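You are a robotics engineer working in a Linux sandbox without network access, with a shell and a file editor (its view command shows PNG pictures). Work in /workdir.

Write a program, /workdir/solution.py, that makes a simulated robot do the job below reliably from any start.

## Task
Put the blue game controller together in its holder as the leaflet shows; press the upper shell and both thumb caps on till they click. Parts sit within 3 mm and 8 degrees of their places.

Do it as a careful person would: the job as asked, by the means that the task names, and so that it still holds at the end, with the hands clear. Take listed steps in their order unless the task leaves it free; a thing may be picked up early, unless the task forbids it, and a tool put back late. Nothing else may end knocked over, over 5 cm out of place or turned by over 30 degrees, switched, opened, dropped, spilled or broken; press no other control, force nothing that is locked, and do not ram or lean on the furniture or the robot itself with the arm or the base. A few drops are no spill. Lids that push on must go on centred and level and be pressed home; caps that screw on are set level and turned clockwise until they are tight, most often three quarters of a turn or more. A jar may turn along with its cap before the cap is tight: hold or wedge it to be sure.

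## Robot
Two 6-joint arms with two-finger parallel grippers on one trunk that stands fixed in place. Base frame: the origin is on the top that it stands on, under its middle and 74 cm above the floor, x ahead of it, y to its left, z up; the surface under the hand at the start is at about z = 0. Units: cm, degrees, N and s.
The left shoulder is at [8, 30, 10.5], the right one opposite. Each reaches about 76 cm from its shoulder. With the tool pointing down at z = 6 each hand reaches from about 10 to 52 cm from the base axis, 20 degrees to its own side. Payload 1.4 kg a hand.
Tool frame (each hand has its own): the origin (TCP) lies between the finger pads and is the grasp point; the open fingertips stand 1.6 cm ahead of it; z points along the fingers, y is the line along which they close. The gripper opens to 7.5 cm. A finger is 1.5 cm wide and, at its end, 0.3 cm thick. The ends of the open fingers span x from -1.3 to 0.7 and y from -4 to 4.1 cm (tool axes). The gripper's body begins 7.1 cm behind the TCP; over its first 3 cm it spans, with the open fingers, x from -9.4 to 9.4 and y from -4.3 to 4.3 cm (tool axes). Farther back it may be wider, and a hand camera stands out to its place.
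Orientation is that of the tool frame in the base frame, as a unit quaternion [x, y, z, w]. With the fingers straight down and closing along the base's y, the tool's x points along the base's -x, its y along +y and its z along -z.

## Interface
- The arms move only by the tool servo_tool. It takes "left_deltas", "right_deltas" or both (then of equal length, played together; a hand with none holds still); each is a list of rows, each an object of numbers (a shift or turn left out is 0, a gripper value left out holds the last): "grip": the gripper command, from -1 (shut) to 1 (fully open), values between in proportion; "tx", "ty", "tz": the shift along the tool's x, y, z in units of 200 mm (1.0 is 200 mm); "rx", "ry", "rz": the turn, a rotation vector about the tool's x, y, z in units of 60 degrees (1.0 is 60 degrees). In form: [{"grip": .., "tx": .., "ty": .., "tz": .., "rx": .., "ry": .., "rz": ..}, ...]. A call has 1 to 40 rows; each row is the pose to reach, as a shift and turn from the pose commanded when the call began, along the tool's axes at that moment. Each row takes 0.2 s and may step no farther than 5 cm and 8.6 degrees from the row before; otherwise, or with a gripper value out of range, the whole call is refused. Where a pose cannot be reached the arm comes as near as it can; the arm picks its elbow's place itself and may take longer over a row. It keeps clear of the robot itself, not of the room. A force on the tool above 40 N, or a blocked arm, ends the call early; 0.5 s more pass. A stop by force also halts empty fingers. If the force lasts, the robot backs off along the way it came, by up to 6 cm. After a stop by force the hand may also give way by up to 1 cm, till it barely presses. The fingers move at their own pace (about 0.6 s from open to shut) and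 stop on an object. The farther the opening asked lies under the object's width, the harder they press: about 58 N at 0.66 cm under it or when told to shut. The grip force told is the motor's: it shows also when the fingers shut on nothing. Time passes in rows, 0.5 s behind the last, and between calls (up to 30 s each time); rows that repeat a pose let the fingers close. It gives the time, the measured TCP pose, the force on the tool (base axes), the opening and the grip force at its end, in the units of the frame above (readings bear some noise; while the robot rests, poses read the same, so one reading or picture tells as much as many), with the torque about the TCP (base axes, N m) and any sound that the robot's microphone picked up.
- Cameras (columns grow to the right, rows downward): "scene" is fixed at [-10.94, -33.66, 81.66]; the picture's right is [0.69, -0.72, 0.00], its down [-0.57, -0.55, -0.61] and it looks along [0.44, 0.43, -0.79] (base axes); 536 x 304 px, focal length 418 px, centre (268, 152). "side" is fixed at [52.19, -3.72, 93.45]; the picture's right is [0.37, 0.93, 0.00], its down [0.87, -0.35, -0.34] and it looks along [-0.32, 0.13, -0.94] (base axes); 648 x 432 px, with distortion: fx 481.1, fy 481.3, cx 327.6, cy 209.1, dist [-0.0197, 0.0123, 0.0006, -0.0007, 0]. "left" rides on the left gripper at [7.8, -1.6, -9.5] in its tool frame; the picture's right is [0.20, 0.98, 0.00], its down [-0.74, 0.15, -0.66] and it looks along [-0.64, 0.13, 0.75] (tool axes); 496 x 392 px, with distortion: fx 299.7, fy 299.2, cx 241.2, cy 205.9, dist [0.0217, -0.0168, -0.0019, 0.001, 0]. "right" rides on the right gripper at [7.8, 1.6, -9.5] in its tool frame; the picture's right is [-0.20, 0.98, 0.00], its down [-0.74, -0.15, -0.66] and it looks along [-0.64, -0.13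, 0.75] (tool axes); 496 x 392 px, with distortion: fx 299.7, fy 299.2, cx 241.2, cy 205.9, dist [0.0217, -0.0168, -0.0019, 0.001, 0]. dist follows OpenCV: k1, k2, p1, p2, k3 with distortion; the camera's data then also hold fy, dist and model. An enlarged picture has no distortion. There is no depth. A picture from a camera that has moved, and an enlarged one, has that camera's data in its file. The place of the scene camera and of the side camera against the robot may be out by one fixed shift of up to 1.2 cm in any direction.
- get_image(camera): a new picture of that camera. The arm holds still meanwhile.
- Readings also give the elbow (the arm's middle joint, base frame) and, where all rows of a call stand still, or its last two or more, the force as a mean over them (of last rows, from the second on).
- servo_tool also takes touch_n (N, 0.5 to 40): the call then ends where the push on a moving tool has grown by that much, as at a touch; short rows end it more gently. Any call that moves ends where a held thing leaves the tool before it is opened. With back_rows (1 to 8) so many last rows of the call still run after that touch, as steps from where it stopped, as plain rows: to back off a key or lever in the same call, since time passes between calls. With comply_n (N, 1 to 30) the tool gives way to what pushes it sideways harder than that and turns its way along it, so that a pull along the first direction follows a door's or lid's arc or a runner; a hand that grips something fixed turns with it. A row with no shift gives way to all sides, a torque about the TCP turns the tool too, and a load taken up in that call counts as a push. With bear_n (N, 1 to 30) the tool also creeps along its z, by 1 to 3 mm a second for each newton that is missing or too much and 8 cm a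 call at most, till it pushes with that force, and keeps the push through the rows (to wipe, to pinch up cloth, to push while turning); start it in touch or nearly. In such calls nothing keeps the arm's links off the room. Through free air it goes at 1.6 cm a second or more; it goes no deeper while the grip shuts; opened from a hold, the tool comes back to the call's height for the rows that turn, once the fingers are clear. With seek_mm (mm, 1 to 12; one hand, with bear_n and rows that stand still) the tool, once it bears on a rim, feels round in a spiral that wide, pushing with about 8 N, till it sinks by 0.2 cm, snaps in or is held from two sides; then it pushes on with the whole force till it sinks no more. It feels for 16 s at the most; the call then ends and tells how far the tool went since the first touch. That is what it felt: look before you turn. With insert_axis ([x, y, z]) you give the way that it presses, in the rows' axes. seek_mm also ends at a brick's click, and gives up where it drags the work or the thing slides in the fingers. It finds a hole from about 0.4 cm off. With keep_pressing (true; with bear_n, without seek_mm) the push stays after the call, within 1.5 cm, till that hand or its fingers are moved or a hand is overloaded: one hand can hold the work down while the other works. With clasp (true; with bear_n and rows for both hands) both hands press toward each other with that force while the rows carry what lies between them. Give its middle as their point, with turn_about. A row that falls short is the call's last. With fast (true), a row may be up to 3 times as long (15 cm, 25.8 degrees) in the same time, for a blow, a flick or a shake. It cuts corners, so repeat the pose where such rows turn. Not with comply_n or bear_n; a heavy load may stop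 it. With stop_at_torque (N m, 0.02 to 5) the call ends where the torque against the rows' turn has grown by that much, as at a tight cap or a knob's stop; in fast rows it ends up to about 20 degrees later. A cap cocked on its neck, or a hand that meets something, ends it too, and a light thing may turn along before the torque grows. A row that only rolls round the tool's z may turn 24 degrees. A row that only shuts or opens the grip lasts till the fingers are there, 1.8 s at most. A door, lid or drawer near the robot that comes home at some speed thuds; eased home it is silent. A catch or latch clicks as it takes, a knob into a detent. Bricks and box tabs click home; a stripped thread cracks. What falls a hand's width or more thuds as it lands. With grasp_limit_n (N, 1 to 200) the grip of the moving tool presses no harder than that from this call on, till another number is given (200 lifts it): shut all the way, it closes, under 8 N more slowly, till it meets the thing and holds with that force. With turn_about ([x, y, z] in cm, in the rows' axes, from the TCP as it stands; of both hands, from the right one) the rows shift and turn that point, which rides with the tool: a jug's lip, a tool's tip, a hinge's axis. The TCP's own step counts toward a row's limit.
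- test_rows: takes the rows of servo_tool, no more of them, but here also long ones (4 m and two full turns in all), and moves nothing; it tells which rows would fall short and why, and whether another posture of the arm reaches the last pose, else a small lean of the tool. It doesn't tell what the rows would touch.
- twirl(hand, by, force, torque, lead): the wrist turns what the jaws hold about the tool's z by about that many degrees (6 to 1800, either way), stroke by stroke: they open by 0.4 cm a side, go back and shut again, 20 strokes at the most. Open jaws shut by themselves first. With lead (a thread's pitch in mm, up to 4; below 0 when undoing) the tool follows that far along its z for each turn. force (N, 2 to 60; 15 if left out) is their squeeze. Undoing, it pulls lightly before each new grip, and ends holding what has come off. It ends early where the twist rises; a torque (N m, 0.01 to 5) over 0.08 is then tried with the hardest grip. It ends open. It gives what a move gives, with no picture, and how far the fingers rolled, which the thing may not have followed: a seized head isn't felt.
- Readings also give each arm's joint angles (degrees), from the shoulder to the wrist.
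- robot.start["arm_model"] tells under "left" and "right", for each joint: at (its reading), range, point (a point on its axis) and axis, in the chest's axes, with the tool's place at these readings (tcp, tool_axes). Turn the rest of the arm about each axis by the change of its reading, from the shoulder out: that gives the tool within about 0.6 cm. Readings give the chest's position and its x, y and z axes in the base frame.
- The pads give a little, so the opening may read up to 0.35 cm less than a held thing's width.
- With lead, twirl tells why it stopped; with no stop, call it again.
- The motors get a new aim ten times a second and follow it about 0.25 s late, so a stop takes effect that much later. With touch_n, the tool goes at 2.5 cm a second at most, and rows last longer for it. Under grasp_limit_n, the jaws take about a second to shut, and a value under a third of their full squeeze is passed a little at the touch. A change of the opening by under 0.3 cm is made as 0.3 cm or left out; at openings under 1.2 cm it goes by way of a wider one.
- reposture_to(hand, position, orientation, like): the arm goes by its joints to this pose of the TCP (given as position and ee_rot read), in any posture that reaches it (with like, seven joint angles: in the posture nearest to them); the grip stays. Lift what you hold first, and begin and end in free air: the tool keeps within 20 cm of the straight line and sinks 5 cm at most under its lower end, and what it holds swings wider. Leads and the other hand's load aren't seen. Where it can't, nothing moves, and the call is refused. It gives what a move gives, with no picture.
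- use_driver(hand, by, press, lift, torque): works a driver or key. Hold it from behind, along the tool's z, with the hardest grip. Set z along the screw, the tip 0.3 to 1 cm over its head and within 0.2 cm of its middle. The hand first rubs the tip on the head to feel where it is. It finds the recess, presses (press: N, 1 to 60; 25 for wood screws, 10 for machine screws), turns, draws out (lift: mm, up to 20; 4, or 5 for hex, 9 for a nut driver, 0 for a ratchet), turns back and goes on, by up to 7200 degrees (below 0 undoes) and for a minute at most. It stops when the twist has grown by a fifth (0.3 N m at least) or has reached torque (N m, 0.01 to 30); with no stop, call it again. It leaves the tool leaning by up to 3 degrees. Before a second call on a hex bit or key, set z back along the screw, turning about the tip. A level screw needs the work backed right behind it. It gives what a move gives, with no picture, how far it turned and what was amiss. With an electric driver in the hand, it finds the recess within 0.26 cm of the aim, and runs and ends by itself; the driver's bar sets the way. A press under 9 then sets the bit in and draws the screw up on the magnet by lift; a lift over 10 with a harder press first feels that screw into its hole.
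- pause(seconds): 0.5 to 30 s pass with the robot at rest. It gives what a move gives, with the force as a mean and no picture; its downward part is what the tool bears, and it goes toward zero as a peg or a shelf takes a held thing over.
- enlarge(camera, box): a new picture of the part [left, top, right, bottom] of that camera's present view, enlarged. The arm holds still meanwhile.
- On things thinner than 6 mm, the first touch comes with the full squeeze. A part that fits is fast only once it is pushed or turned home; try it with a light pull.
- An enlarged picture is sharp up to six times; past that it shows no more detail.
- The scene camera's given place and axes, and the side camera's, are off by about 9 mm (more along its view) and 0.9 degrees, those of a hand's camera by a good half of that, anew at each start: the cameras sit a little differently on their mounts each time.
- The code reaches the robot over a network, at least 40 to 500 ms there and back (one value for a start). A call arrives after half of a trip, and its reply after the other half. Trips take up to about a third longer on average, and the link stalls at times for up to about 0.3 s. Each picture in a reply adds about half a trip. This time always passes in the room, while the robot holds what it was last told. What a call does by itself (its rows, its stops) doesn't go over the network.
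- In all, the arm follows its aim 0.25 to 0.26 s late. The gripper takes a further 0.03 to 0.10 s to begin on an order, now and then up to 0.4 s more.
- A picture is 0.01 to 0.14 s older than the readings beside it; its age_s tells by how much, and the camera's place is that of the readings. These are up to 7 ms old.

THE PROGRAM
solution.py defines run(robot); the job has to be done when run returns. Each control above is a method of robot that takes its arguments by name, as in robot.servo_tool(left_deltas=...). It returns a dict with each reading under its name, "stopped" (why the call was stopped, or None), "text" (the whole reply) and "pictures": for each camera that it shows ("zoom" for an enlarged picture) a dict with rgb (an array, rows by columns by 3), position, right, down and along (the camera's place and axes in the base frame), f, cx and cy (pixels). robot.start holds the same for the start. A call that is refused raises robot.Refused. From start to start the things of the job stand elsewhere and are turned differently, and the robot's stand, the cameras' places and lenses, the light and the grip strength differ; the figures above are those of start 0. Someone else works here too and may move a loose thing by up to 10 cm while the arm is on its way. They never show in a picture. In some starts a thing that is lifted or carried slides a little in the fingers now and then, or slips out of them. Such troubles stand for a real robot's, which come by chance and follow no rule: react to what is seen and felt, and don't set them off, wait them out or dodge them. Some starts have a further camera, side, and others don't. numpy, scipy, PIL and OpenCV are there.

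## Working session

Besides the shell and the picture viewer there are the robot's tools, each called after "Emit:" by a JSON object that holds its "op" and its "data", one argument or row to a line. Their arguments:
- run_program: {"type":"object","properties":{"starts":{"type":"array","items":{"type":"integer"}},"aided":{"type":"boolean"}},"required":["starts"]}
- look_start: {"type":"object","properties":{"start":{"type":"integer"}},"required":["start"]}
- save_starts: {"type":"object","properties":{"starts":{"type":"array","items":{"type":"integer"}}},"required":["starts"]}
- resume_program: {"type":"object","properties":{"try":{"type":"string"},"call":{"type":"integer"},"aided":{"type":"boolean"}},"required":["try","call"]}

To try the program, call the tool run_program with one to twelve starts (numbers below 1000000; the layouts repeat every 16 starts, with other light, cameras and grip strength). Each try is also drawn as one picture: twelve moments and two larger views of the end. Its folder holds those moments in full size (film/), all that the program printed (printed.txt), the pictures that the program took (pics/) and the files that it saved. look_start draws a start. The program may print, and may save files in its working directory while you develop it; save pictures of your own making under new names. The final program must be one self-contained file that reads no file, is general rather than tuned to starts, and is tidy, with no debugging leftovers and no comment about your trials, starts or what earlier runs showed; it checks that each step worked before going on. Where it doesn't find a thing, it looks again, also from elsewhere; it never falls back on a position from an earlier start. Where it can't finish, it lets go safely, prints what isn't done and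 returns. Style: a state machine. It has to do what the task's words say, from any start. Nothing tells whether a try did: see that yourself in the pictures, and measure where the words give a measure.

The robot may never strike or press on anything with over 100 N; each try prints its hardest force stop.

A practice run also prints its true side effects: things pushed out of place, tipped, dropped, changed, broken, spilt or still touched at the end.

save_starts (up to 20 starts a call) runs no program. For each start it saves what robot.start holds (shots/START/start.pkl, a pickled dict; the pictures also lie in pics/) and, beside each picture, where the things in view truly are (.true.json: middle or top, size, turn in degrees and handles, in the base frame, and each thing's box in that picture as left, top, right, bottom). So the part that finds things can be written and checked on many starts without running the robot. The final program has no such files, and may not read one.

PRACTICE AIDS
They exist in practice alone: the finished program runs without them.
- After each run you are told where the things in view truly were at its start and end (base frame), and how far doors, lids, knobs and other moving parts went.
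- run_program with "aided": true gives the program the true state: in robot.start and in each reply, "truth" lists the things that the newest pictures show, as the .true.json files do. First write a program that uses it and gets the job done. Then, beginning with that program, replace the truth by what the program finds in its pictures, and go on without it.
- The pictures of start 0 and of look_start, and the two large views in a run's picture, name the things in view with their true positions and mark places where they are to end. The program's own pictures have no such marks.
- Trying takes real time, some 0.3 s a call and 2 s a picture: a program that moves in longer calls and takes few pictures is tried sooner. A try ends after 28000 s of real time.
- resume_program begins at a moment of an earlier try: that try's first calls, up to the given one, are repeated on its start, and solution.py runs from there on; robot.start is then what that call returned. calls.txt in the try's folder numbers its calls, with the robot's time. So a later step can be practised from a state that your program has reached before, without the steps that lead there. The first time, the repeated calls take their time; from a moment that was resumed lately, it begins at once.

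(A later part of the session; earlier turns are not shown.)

```bash
cd /workdir; cat dev/models.py dev/par.json dev/lib.py dev/base0.py dev/t4.py
```

```text
TABLE=(85,125,100); BLUE=(55,100,170); DEEP_BLUE=(42,78,135); PLATE=(200,200,195); STEEL=(150,150,150)
PAR={}
PAR['holder']=dict(pl=19.0,pw=12.2,pr=1.0,ph=0.6,py=0.0,sx=8.65,sy=5.3,sr=0.37,pinr=0.35,pinr2=0.3,pinh=1.8,pinh1=1.5,p1x=4.5,p1y=4.98,p2y=-1.5,p3x=8.1,p3y=-0.15,p4x=6.3,p4y=-4.95,
  wall=0.24,rim=2.1,floor=0.8,ringx=5.95,ringy=-2.45,ro=1.27,ri=1.05,ringh=1.5,bayy=1.75,bayl=4.95,bayw=3.1,ribt=0.22,ribh=1.25,ribl=4.35,ribs=2.35,
  postx=3.55,posty1=0.15,posty2=3.25,postr=0.37,posth=2.05,pegr=0.17,pegh=2.5,pegr2=0.1,pegh2=2.7,
  draft=0.0,bar_lo=-1.08,bar_hi=4.55,bar_x=7.5,bar_r=2.2,gx=6.05,gy=-2.65,gr=1.9,kx=7.48,ky=0.9,nx=4.0)
def shell_outline(p):
    a=np.radians(np.linspace(188,368,9))
    grip=np.c_[p['gx']+p['gr']*np.cos(a),p['gy']+p['gr']*np.sin(a)]
    a=np.radians(np.linspace(0,90,6))
    cor=np.c_[p['bar_x']-p['bar_r']+p['bar_r']*np.cos(a),p['bar_hi']-p['bar_r']+p['bar_r']*np.sin(a)]
    half=np.vstack([[p['nx'],p['bar_lo']],grip,[p['kx'],p['ky']],cor])
    if 'v0x' in p: half=np.array([[p[f'v{i}x'],p[f'v{i}y']] for i in range(sum(k[0]=='v' and k[-1]=='x' for k in p))])
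    return np.vstack([half,half[::-1]*(-1,1)])
def m_holder(p):
    m=Mesh(); h=p['ph']
    m.prism(PLATE,oblong(p['pl'],p['pw'],0,p['py'],p['pr']),0,h)
    pins=[(0,p['p1y']),(0,p['p2y'])]
    for s in (1,-1):
        for t in (1,-1): m.patch(STEEL,circle(p['sr'],s*p['sx'],p['py']+t*p['sy'],12),h)
        pins+=[(s*p['p1x'],p['p1y']),(s*p['p3x'],p['p3y']),(s*p['p4x'],p['p4y'])]
    for x,y in pins:
        m.loft(PLATE,(circle(p['pinr'],x,y,10),h),(circle(p['pinr2'],x,y,10),p['pinh']))
    o=shell_outline(p); i=inset(o,p['wall']); f=p['floor']
    m.loft(BLUE,(inset(o,p['draft']),h),(o,p['rim']),(i,p['rim']),(i,f,DEEP_BLUE))
    for s in (1,-1):
        a,b=circle(p['ro'],s*p['ringx'],p['ringy']),circle(p['ri'],s*p['ringx'],p['ringy'])
        m.loft(BLUE,(a,f),(a,p['ringh']),(b,p['ringh']),(b,f+0.01,DEEP_BLUE))
        m.prism(BLUE,oblong(p['ribl'],p['ribt'],0,p['bayy']+s*(p['bayw']+p['ribt'])/2),f,p['ribh'])
        m.prism(BLUE,oblong(p['ribt'],p['ribs'],s*(p['bayl']+p['ribt'])/2,p['bayy']),f,p['ribh'])
        for y in (p['posty1'],p['posty2']): m.prism(BLUE,circle(p['postr'],s*p['postx'],y,12),f,p['posth'])
        c=circle(p['pegr'],s*p['postx'],p['posty2'],10)
        m.loft(BLUE,(c,p['posth']),(c,p['pegh']),(circle(p['pegr2'],s*p['postx'],p['posty2'],10),p['pegh2']))
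    return m

BOARD=(30,85,45); GREY=(165,165,165); BLACK=(42,42,44); ORANGE=(225,120,40); WHITE=(205,205,200); BRASS=(150,110,25)
PAR['board']=dict(L=12.4,W=4.4,r=0.6,t=0.16,hx=3.5,hy=1.6,hr=0.23,sqy=-0.65,sqo=2.4,sqr=0.3,sqi=1.4,sqh=0.65,sqf=0.22,ly=1.4,lol=5.6,low=1.45,lor=0.2,lil=5.15,liw=1.0,lh=0.6,lf=0.22,
  jx=5.0,jy=0.3,jb=1.35,jh=1.0,dr=0.42,dh=1.1,sr=0.2,sh=2.0,sh2=2.1,sr2=0.13)
def m_board(p):
    m=Mesh(); t=p['t']
    m.prism(BOARD,oblong(p['L'],p['W'],radius=p['r']),0,t)
    o=oblong(p['sqo'],p['sqo'],0,p['sqy'],p['sqr']); i=oblong(p['sqi'],p['sqi'],0,p['sqy'],0.01)
    m.loft(GREY,(o,t),(o,p['sqh']),(i,p['sqh']),(i,p['sqf'],(130,130,130)))
    o=oblong(p['lol'],p['low'],0,p['ly'],p['lor']); i=oblong(p['lil'],p['liw'],0,p['ly'],0.01)
    m.loft(GREY,(o,t),(o,p['lh']),(i,p['lh']),(i,p['lf'],(120,120,120)))
    for s in (1,-1):
        x,y=s*p['jx'],p['jy']; b=oblong(p['jb'],p['jb'],x,y)
        m.loft((80,100,85),(b,t),(b,p['jh'],GREY))
        m.prism(BLACK,circle(p['dr'],x,y,12),p['jh'],p['dh'])
        c=circle(p['sr'],x,y,10); m.loft(WHITE,(c,p['dh']),(c,p['sh']),(circle(p['sr2'],x,y,10),p['sh2']))
    return m
for n,w in (('red',0.82),('yellow',0.57)): PAR[n]=dict(r=0.99,h0=0.2,h1=1.45,h2=1.75,h3=1.85,w=w,top=2.3)
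def m_motor(p,col):
    c=circle(p['r'],corners=28); w=circle(p['w'],corners=28)
    m=Mesh().loft((60,70,70),(c,0),(c,p['h0'],col),(c,p['h1'],(115,150,135)),(c,p['h2'],(170,170,175)))
    return m.prism(BRASS,w,p['h3'],p['top'])
m_red=lambda p:m_motor(p,(150,45,35))
m_yellow=lambda p:m_motor(p,(160,130,20))
PAR['battery']=dict(L=4.8,W=3.0,r=0.2,h=1.1,sl=4.2,sw=0.5,sy=0.95,dot=0.3)
def m_battery(p):
    o=oblong(p['L'],p['W'],radius=p['r'])
    m=Mesh().loft(WHITE,(o,0),(o,p['h']))
    for s in (1,-1): m.patch(ORANGE,oblong(p['sl'],p['sw'],0,s*p['sy']),p['h'])
    return m.patch(ORANGE,circle(p['dot'],corners=12),p['h'])
PAR['keys']=dict(L=5.0,W=0.9,h=0.55,pitch=1.15,k=0.88,kw=0.8,h1=1.5,top=1.7,ch=0.12)
def m_keys(p):
    b=oblong(p['L'],p['W']); m=Mesh().loft(BLACK,(b,0),(b,p['h'],(60,58,60)))
    for k in (-1.5,-0.5,0.5,1.5):
        x=k*p['pitch']; o=oblong(p['k'],p['kw'],x)
        m.loft((180,95,30),(o,p['h']),(o,p['h1'],(205,108,35)),(inset(o,p['ch']),p['top'],(235,128,45)))
    return m
PAR['cross']=dict(plug=1.3,f0=0.4,f1=0.6,fr=1.25,L=2.1,W=0.75,top=1.7,h1=1.5,ch=0.12)
def m_cross(p):
    m=Mesh().prism((190,185,165),oblong(p['plug'],p['plug']),0,p['f0']).prism((195,190,170),circle(p['fr'],corners=24),p['f0'],p['f1'])
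    o=cross(p['L'],p['W'])
    return m.loft((190,185,165),(o,p['f1']),(o,p['h1'],(205,200,180)),(inset(o,p['ch']),p['top'],(230,225,200)))
PAR['cap']=dict(stem=0.56,h1=1.0,r=1.0,h2=1.58,top=1.7,rt=0.88)
def m_cap(p):
    c=lambda r:circle(r,corners=24)
    return Mesh().loft(BLACK,(c(p['stem']),0),(c(p['stem']),p['h1']),(c(p['r']),p['h1']),(c(p['r']),p['h2'],(48,48,50)),(c(p['rt']),p['top'],(58,58,60)))
PAR['upper']=dict(top=1.8,grow=0.0,jx=5.0,jy=2.1,jr=0.68,cy=1.15,cl=2.3,cw=0.95,ly=3.2,ll=4.6,lw=1.05)
def m_upper(p):
    o=inset(shell_outline(PAR['holder']),-p['grow']); t=p['top']; DARK=(25,35,35)
    m=Mesh().prism((65,110,185),o,0,t)
    for s in (1,-1): m.patch(DARK,circle(p['jr'],s*p['jx'],p['jy']),t)
    return m.patch(DARK,cross(p['cl'],p['cw'],0,p['cy']),t).patch(DARK,oblong(p['ll'],p['lw'],0,p['ly']),t)

PAR['finger']=dict(x0=0.7,x1=0.7,x2=0.7,x3=0.7,b0=-0.5,b1=-2.6,b2=-5.5,b3=-9.2,t0=0.3,t1=0.75,t2=1.6,t3=2.3,ztip=1.6,z1=-0.8,z2=-3.0,z3=-4.9,i0=0.0,i3=0.0)
def m_finger(p,width,m=None):
    m=m or Mesh()
    for s in (1,-1):
        rings=[]
        for k,z in ((3,-7.5),(3,p['z3']),(2,p['z2']),(1,p['z1']),(0,p['ztip'])):
            i=p['i0']+(p['i3']-p['i0'])*(1.6-z)/6.5
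            t=p[f't{k}']; x=p['x0']+(p['x3']-p['x0'])*(1.6-z)/6.5
            rings.append((oblong(x-p[f'b{k}'],t-i,(x+p[f'b{k}'])/2,s*(width/2+(t+i)/2)),z))
        m.loft(BLACK,*rings)
    return m
{"holder": {"pl": 18.921440609269364, "pw": 12.33505724158417, "pr": 0.7698623431784287, "ph": 0.6, "py": 0.012364637656265958, "sx": 8.699617598408988, "sy": 5.392018159189753, "sr": 0.3964757194375604, "pinr": 0.4026081676487449, "pinr2": 0.3180191487916696, "pinh": 1.4197601337733992, "pinh1": 1.4390494623062628, "p1x": 4.492395102150125, "p1y": 5.071427442231246, "p2y": -1.417256309659885, "p3x": 8.049855902361807, "p3y": -0.06282171064476053, "p4x": 6.24254077394841, "p4y": -4.886126353943909, "wall": 0.2306205456727751, "rim": 1.8130238826848917, "floor": 0.9238327722393359, "ringx": 5.922805852533496, "ringy": -2.363839219030956, "ro": 1.239103637051478, "ri": 1.0326779243559066, "ringh": 1.5147598117213978, "bayy": 1.8042786426987052, "bayl": 4.98494678014351, "bayw": 3.127024033847672, "ribt": 0.2169293132604057, "ribh": 1.2459640418737405, "ribl": 4.365467350755945, "ribs": 2.2948563585862582, "postx": 3.4959667442731677, "posty1": 0.3336791537067744, "posty2": 3.4266084087872652, "postr": 0.34936547837747295, "posth": 2.106337656827149, "pegr": 0.18826570040275517, "pegh": 2.724023341744731, "pegr2": 0.1842626777728431, "pegh2": 2.6208633893679503, "draft": 0.0447603107062038, "bar_lo": -0.9571548239150754, "bar_hi": 4.650056366946464, "bar_x": 7.541802086421721, "bar_r": 2.253115357595565, "gx": 6.05, "gy": -2.51053055748464, "gr": 1.9690311800359863, "kx": 7.513739375332278, "ky": 0.7930363949838205, "nx": 3.80229366399582, "v0x": 3.770842422734191, "v0y": -0.9683733613349512, "v1x": 4.067851266977278, "v1y": -2.81087060996547, "v2x": 4.329996511916033, "v2y": -3.5317694536180344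, "v3x": 4.853506086931451, "v3y": -4.098571913337395, "v4x": 5.560653755819308, "v4y": -4.416814005387, "v5x": 6.327537351944105, "v5y": -4.437785022707273, "v6x": 7.048607724982702, "v6y": -4.163750766123318, "v7x": 7.594110164400868, "v7y": -3.6499800443546415, "v8x": 7.90695482226551, "v8y": -2.968360902519319, "v9x": 7.93893000871576, "v9y": -2.2297130976072146, "v10x": 7.4576944978233275, "v10y": 0.8279667707905101, "v11x": 7.5, "v11y": 2.3645286406377894, "v12x": 7.316852999014922, "v12y": 3.268275431572968, "v13x": 6.846976979155521, "v13y": 3.973113352620636, "v14x": 6.138440753898289, "v14y": 4.445722677996113, "v15x": 5.296218231162443, "v15y": 4.62}, "board": {"L": 12.4, "W": 4.402671160655784, "r": 0.5728458103653794, "t": 0.16, "hx": 3.5, "hy": 1.6, "hr": 0.23, "sqy": -0.8000861664454703, "sqo": 2.39514952028858, "sqr": 0.29453488155120755, "sqi": 1.476966867419848, "sqh": 0.5806185910809483, "sqf": 0.2563120552013705, "ly": 1.4480879104531046, "lol": 5.492623216892723, "low": 1.3938820010977202, "lor": 0.19647987008109052, "lil": 5.074740048536803, "liw": 0.978965826573428, "lh": 0.5840874650157406, "lf": 0.2523504910494539, "jx": 4.998467213117234, "jy": -0.00197776814175506, "jb": 1.581144788746132, "jh": 1.0666713450082825, "dr": 0.4417793171568261, "dh": 1.2891129679951316, "sr": 0.20933363759798512, "sh": 1.946713124611299, "sh2": 2.0923413639380275, "sr2": 0.12090605238700354}, "red": {"r": 0.99, "h0": 0.22890252989665397, "h1": 1.4716209087263048, "h2": 1.734708622551881, "h3": 1.8847496137570012, "w": 0.8386706418245037, "top": 2.3}, "yellow": {"r": 0.99, "h0": 0.22487473777462708, "h1": 1.4756086168655786, "h2": 1.7301994158581793, "h3": 1.8828746482029104, "w": 0.5954697776791997, "top": 2.3}, "battery": {"L": 4.8, "W": 3.017330509582567, "r": 0.18539766954743542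, "h": 0.9944666920829414, "sl": 4.206231167597374, "sw": 0.49721192868950653, "sy": 1.0028196775529512, "dot": 0.32895592256064027}, "upper": {"top": 1.8321331448934999, "grow": 0.0, "jx": 5.005192040144, "jy": 1.8609930412119662, "jr": 0.7716314214200218, "cy": 1.072262621140389, "cl": 2.3681515173852214, "cw": 0.967128205948909, "ly": 3.294912808462065, "ll": 4.52110697642142, "lw": 0.9270221071627235}, "cross": {"plug": 1.3, "f0": 0.30249360736742015, "f1": 0.5093972934025158, "fr": 1.25, "L": 2.1998806126640105, "W": 0.804253686578968, "top": 1.7, "h1": 1.5115098058469223, "ch": 0.12612805402937674}, "cap": {"stem": 0.5811140459525926, "h1": 1.0233201468187891, "r": 1.0, "h2": 1.574327251664848, "top": 1.7, "rt": 0.8787426517603039}, "keys": {"L": 5.0, "W": 0.8537250024413794, "h": 0.6415443878555094, "pitch": 1.1527306603091434, "k": 0.902823926602896, "kw": 0.8198774275128173, "h1": 1.5833904948090038, "top": 1.7911259986502972, "ch": 0.10964845338366147}, "finger": {"x0": 0.7, "x1": 0.7, "x2": 0.7, "x3": 0.6085046657411526, "b0": -0.43628718568446984, "b1": -2.8645221230301, "b2": -4.356122191069606, "b3": -6.401724967442875, "t0": 0.26116645390749876, "t1": 0.7068681649038835, "t2": 1.4716973762198278, "t3": 2.383625524011097, "ztip": 1.6, "z1": -0.858846815070304, "z2": -2.666565848430526, "z3": -4.776167702743067, "i0": -0.05139353874442439, "i3": 0.3016428524067}}import pickle,sys,time,json,os
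sys.path.insert(0,'/workdir')
from mont import mont
for f in ('src/a_head.py','src/b_mesh.py','src/d_fit.py','dev/models.py'): exec(open('/workdir/'+f).read())
np.set_printoptions(precision=2,suppress=True,linewidth=200)
def draw(view,mesh,T,others=(),scale=2,im=None,crop=False):
    if im is None: im=cv2.resize(np.clip(view.rgb,0,255).astype('u1')[...,::-1],None,fx=scale,fy=scale,interpolation=cv2.INTER_CUBIC)
    e=Edges(view,mesh,T,others,spacing=3)
    if len(e):
        e.search(3); g,b=e.match(T,1.2)
        for p,bb in zip(e.pixels,b):
            q=tuple(np.round((p+0.5)*scale-0.5).astype(int))
            cv2.circle(im,q,1 if scale>1.4 else 0,(0,255,0) if bb>0.4 else (0,0,255),-1)
    return im
def calib(build,par,free,obs,sched=(6,5,4,3,2,1.5,1.2,1,1),psig=0.15,slack=(2,2,2,5,5,5),verbose=True,sig={}):
    """obs: list of dict(views,pose,others[,slack,extra]) ; refines par (dict) and poses in place"""
    p0=dict(par)
    for spread in sched:
        m=build(par); D=[]
        for k in free:
            q=dict(par); q[k]+=1e-3; D.append((build(q).points-m.points)/1e-3)
        D=np.array(D).reshape(len(free),-1,3)
        n=len(free); N=n+6*len(obs); H=np.zeros((N,N)); g=np.zeros(N); sc=[]
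        for j,o in enumerate(obs):
            T=o['pose']; sl=np.r_[0:n,n+6*j:n+6*j+6]
            for v in o['views']:
                e=Edges(v,m,T,o.get('others',()),spacing=3)
                if len(e)<5: continue
                e.search(spread*1.5+1); gap,b=e.match(T,spread); J=e.jacobian(T)
                a,c=m.lines[e.line].T
                dP=D[:,a]*(1-e.share)[None,:,None]+D[:,c]*e.share[None,:,None]
                Jp=np.einsum('kni,ni->nk',dP@T[:3,:3].T,J[:,:3])
                JJ=np.c_[Jp,J]; W=JJ.T*b
                H[np.ix_(sl,sl)]+=W@JJ; g[sl]+=W@gap; sc.append(e.match(T,1.2)[1].mean())
            P=np.diag(1/np.array(o.get('slack',slack),float)**2); s6=sl[n:]
            H[np.ix_(s6,s6)]+=P
            if 'prior' in o: g[s6]+=P@step_between(T,o['prior'])
        for i,k in enumerate(free):
            s=sig.get(k,psig); H[i,i]+=1/s**2*4; g[i]+=(p0[k]-par[k])/s**2*4
        d=np.linalg.solve(H,g)
        for i,k in enumerate(free): par[k]+=d[i]
        for j,o in enumerate(obs): o['pose']=nudged(o['pose'],d[n+6*j:n+6*j+6])
        if verbose: print('spread',spread,'score %.3f'%np.mean(sc),end='; ')
    sd=np.sqrt(np.diag(np.linalg.inv(H)))[:n]
    print(); print(', '.join(f'{k}={par[k]:.3f}'+('?' if s>0.02 else '') for k,s in zip(free,sd)))
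def savepar(name):
    f='/workdir/dev/par.json'; d=json.load(open(f)) if os.path.exists(f) else {}
    d[name]=PAR[name]; json.dump(d,open(f,'w'))
if os.path.exists('/workdir/dev/par.json'):
    for k,v in json.load(open('/workdir/dev/par.json')).items(): PAR[k]={**PAR.get(k,{}),**v}
def topic(v): return dict(rgb=np.clip(v.rgb,0,255).astype('u1'),position=v.pose[:3,3],right=v.pose[:3,0],down=v.pose[:3,1],along=v.pose[:3,2],f=v.f,cx=v.centre[0],cy=v.centre[1])
def rectv(v,T,z,x0,x1,y0,y1,ppc,gain=1.3):
    sys.path.insert(0,'/workdir/dev'); from rect2 import rectp
    return rectp(topic(v),apply(T,[0,0,z]),T[:3,0],-T[:3,1],x0,x1,-y1,-y0,ppc,1,gain)
import numpy as np, cv2, pickle, time
from scipy.spatial.transform import Rotation as Rot
def down(yaw, tilt=0.0):
    R=Rot.from_euler('z',yaw,degrees=True).as_matrix()@np.diag([-1.,1,-1])
    return R@Rot.from_euler('y',tilt,degrees=True).as_matrix()
class Arm:
    def __init__(s,robot,side):
        s.robot=robot; s.side=side; s.r=robot.start; s.log=[]
    @property
    def p(s): return np.array(s.r[s.side+'_position'],float)
    @property
    def R(s): return Rot.from_quat(s.r[s.side+'_ee_rot']).as_matrix()
    def rows(s,dp,dR,n=None,grip=None,hold=0):
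        t=s.R.T@dp; w=s.R.T@dR
        if n is None: n=max(1,int(np.ceil(max(np.linalg.norm(t)/3,np.degrees(np.linalg.norm(w))/7))))
        rows=[]
        for k in list(range(1,n+1))+[n]*hold:
            a=k/n
            row=dict(zip(('tx','ty','tz','rx','ry','rz'),map(float,np.r_[a*t/20,a*np.degrees(w)/60])))
            if grip is not None: row['grip']=grip
            rows.append(row)
        return rows
    def delta(s,dp,dR=np.zeros(3),n=None,grip=None,hold=0,**kw):
        s.r=s.robot.servo_tool(**{s.side+'_deltas':s.rows(np.array(dp,float),np.array(dR,float),n,grip,hold)},**kw)
        return s.r
    def goto(s,p,R,it=2,grip=None):
        for i in range(it):
            s.delta(np.array(p)-s.p,Rot.from_matrix(R@s.R.T).as_rotvec(),grip=grip)
            if s.r['stopped']: print(s.r['stopped'])
class Kin:
    def __init__(s,robot,side):
        m=robot.start['arm_model'][side]; c=np.array(robot.start['chest position'])
        s.idx=[0,1,3,4,5,6]
        s.at=np.array(m['at'])[s.idx]; s.rng=np.array(m['range'])[s.idx]
        s.pt=np.array(m['point'])[s.idx]+c; s.ax=np.array(m['axis'])[s.idx]; s.ax/=np.linalg.norm(s.ax,axis=1)[:,None]
        s.tcp=np.array(m['tcp'])+c; s.R0=Rot.from_matrix(np.array(m['tool_axes']).T).as_matrix()
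    def fk(s,q):
        R=np.eye(3); t=np.zeros(3); P=[];A=[]
        for i in range(6):
            P.append(R@s.pt[i]+t); A.append(R@s.ax[i])
            Ri=cv2.Rodrigues(s.ax[i]*np.radians(q[i]-s.at[i]))[0]
            t=R@(s.pt[i]-Ri@s.pt[i])+t; R=R@Ri
        return R@s.tcp+t,R@s.R0,np.array(P),np.array(A)
    def ik(s,p,R,q=None,m=2):
        q=np.array([0,25,76,80,90,0.]) if q is None else np.array(q,float)
        for it in range(40):
            pp,RR,P,A=s.fk(q)
            e=np.r_[p-pp,20*cv2.Rodrigues(R@RR.T)[0].ravel()]
            if np.linalg.norm(e)<0.02: break
            J=np.vstack([np.cross(A,pp-P).T,20*A.T])
            dq=np.degrees(np.linalg.solve(J.T@J+1*np.eye(6),J.T@e))
            dq*=min(1,25/np.abs(dq).max())
            q=np.clip(q+dq,s.rng[:,0]+m,s.rng[:,1]-m)
        return q,np.linalg.norm(e)
def zoom_at(robot,arm,X,size,pic):
    d=np.array(X)-pic['position']; z=d@pic['along']
    u=pic['cx']+pic['f']*(d@pic['right'])/z; v=pic['cy']+pic['f']*(d@pic['down'])/z
    h=max(33,pic['f']*size/z/2); w=h*496/392
    u=np.clip(u,w,496-w); v=np.clip(v,h,392-h)
    return robot.enlarge(camera=arm.side,box=[float(max(0,u-w)),float(max(0,v-h)),float(min(496,u+w)),float(min(392,v+h))])
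exec(open('/workdir/dev/lib.py').read())
P=PAR['finger']; P.update(i3=0.25)
def toolof(r,s): return pose(r[s+'_position'],Rotation.from_quat(r[s+'_ee_rot']).as_matrix())
def tv(pic,tool):
    v=View(pic); v.pose=inv(tool)@v.pose; return v
def init(v,w):
    m=m_finger(P,w); best=None
    W=pose((0,0,20),turn((180,0,0))); v.pose=W@v.pose
    c=sweep(v,m,[pose(v.pose[:3,2]*d)@W for d in np.arange(-1.2,1.3,0.3)],1.2,keep=3)
    F=max((Fit([v],m,T,[.5,.5,.5,.4,.4,.4],reach=6) for s,T in c),key=lambda f:f.score)
    return F,W
obs=[]
log=pickle.load(open('runs/005_start15/log.pkl','rb'))
for idx in ((3,4,5,6,7),(23,24)):
    vs=[]
    for i in idx:
        l=log[i]; s=l['side']; r=l['read']
        vs+=[(tv(l[k],toolof(r,s)),r[s+'_width']) for k in ('pic','zoom')]
    F,W=init(*vs[0])
    for v,w in vs[1:]: v.pose=W@v.pose
    obs.append(dict(vs=vs,pose=F.pose))
for st in range(16):
    d=pickle.load(open(f'shots/{st}/start.pkl','rb'))
    for s in('left','right'):
        v=tv(d['pictures'][s],toolof(d,s)); F,W=init(v,7.5)
        if F.score>0.3: obs.append(dict(vs=[(v,7.5)],pose=F.pose))
print(len(obs))
free=[k for k in P if k not in('x1','x2','ztip','x0')]; p0=dict(P); n=len(free)
for spread in (5,5,4,4,3,3,2,2,1.5,1.2,1,1):
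    N=n+6*len(obs); H=np.zeros((N,N)); g=np.zeros(N); sc=[]
    m=m_finger(P,7.5); D=[]
    for k in free:
        q=dict(P); q[k]+=1e-3; D.append((m_finger(q,7.5).points-m.points)/1e-3)
    D=np.array(D)
    for j,o in enumerate(obs):
        T=o['pose']; sl=np.r_[0:n,n+6*j:n+6*j+6]
        for v,w in o['vs']:
            m=m_finger(P,w); e=Edges(v,m,T,spacing=3); e.search(spread*1.5+1); gap,b=e.match(T,spread); J=e.jacobian(T)
            b=b*(e.points[:,2]>-5)
            a,c=m.lines[e.line].T
            dP=D[:,a]*(1-e.share)[None,:,None]+D[:,c]*e.share[None,:,None]
            JJ=np.c_[np.einsum('kni,ni->nk',dP@T[:3,:3].T,J[:,:3]),J]; Wt=JJ.T*b*0.2
            H[np.ix_(sl,sl)]+=Wt@JJ; g[sl]+=Wt@gap; sc.append(e.match(T,1.2)[1].mean())
        Pm=np.diag(1/np.array([.3,.3,.3,.3,.3,.3])**2); s6=sl[n:]
        H[np.ix_(s6,s6)]+=Pm; g[s6]+=Pm@step_between(T,W)
    for i,k in enumerate(free): H[i,i]+=1/0.2**2; g[i]+=(p0[k]-P[k])/0.2**2
    d=np.linalg.solve(H,g)
    for i,k in enumerate(free): P[k]+=d[i]
    for j,o in enumerate(obs): o['pose']=nudged(o['pose'],d[n+6*j:n+6*j+6])
print(np.mean(sc),{k:round(v,3) for k,v in P.items()})
d=np.array([step_between(np.eye(4),inv(W)@o['pose']) for o in obs]); print(d[:2],d.mean(0),d.std(0))
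savepar('finger')
ims=[]
for v,w in (obs[0]['vs'][1],obs[0]['vs'][7],obs[1]['vs'][1]):
    v.rgb=255*(v.rgb/255)**0.6; ims.append(draw(v,m_finger(P,w),obs[len(ims)//2]['pose'],scale=1.15)[:380])
mont(ims,'/tmp/m.png',3,1)
```

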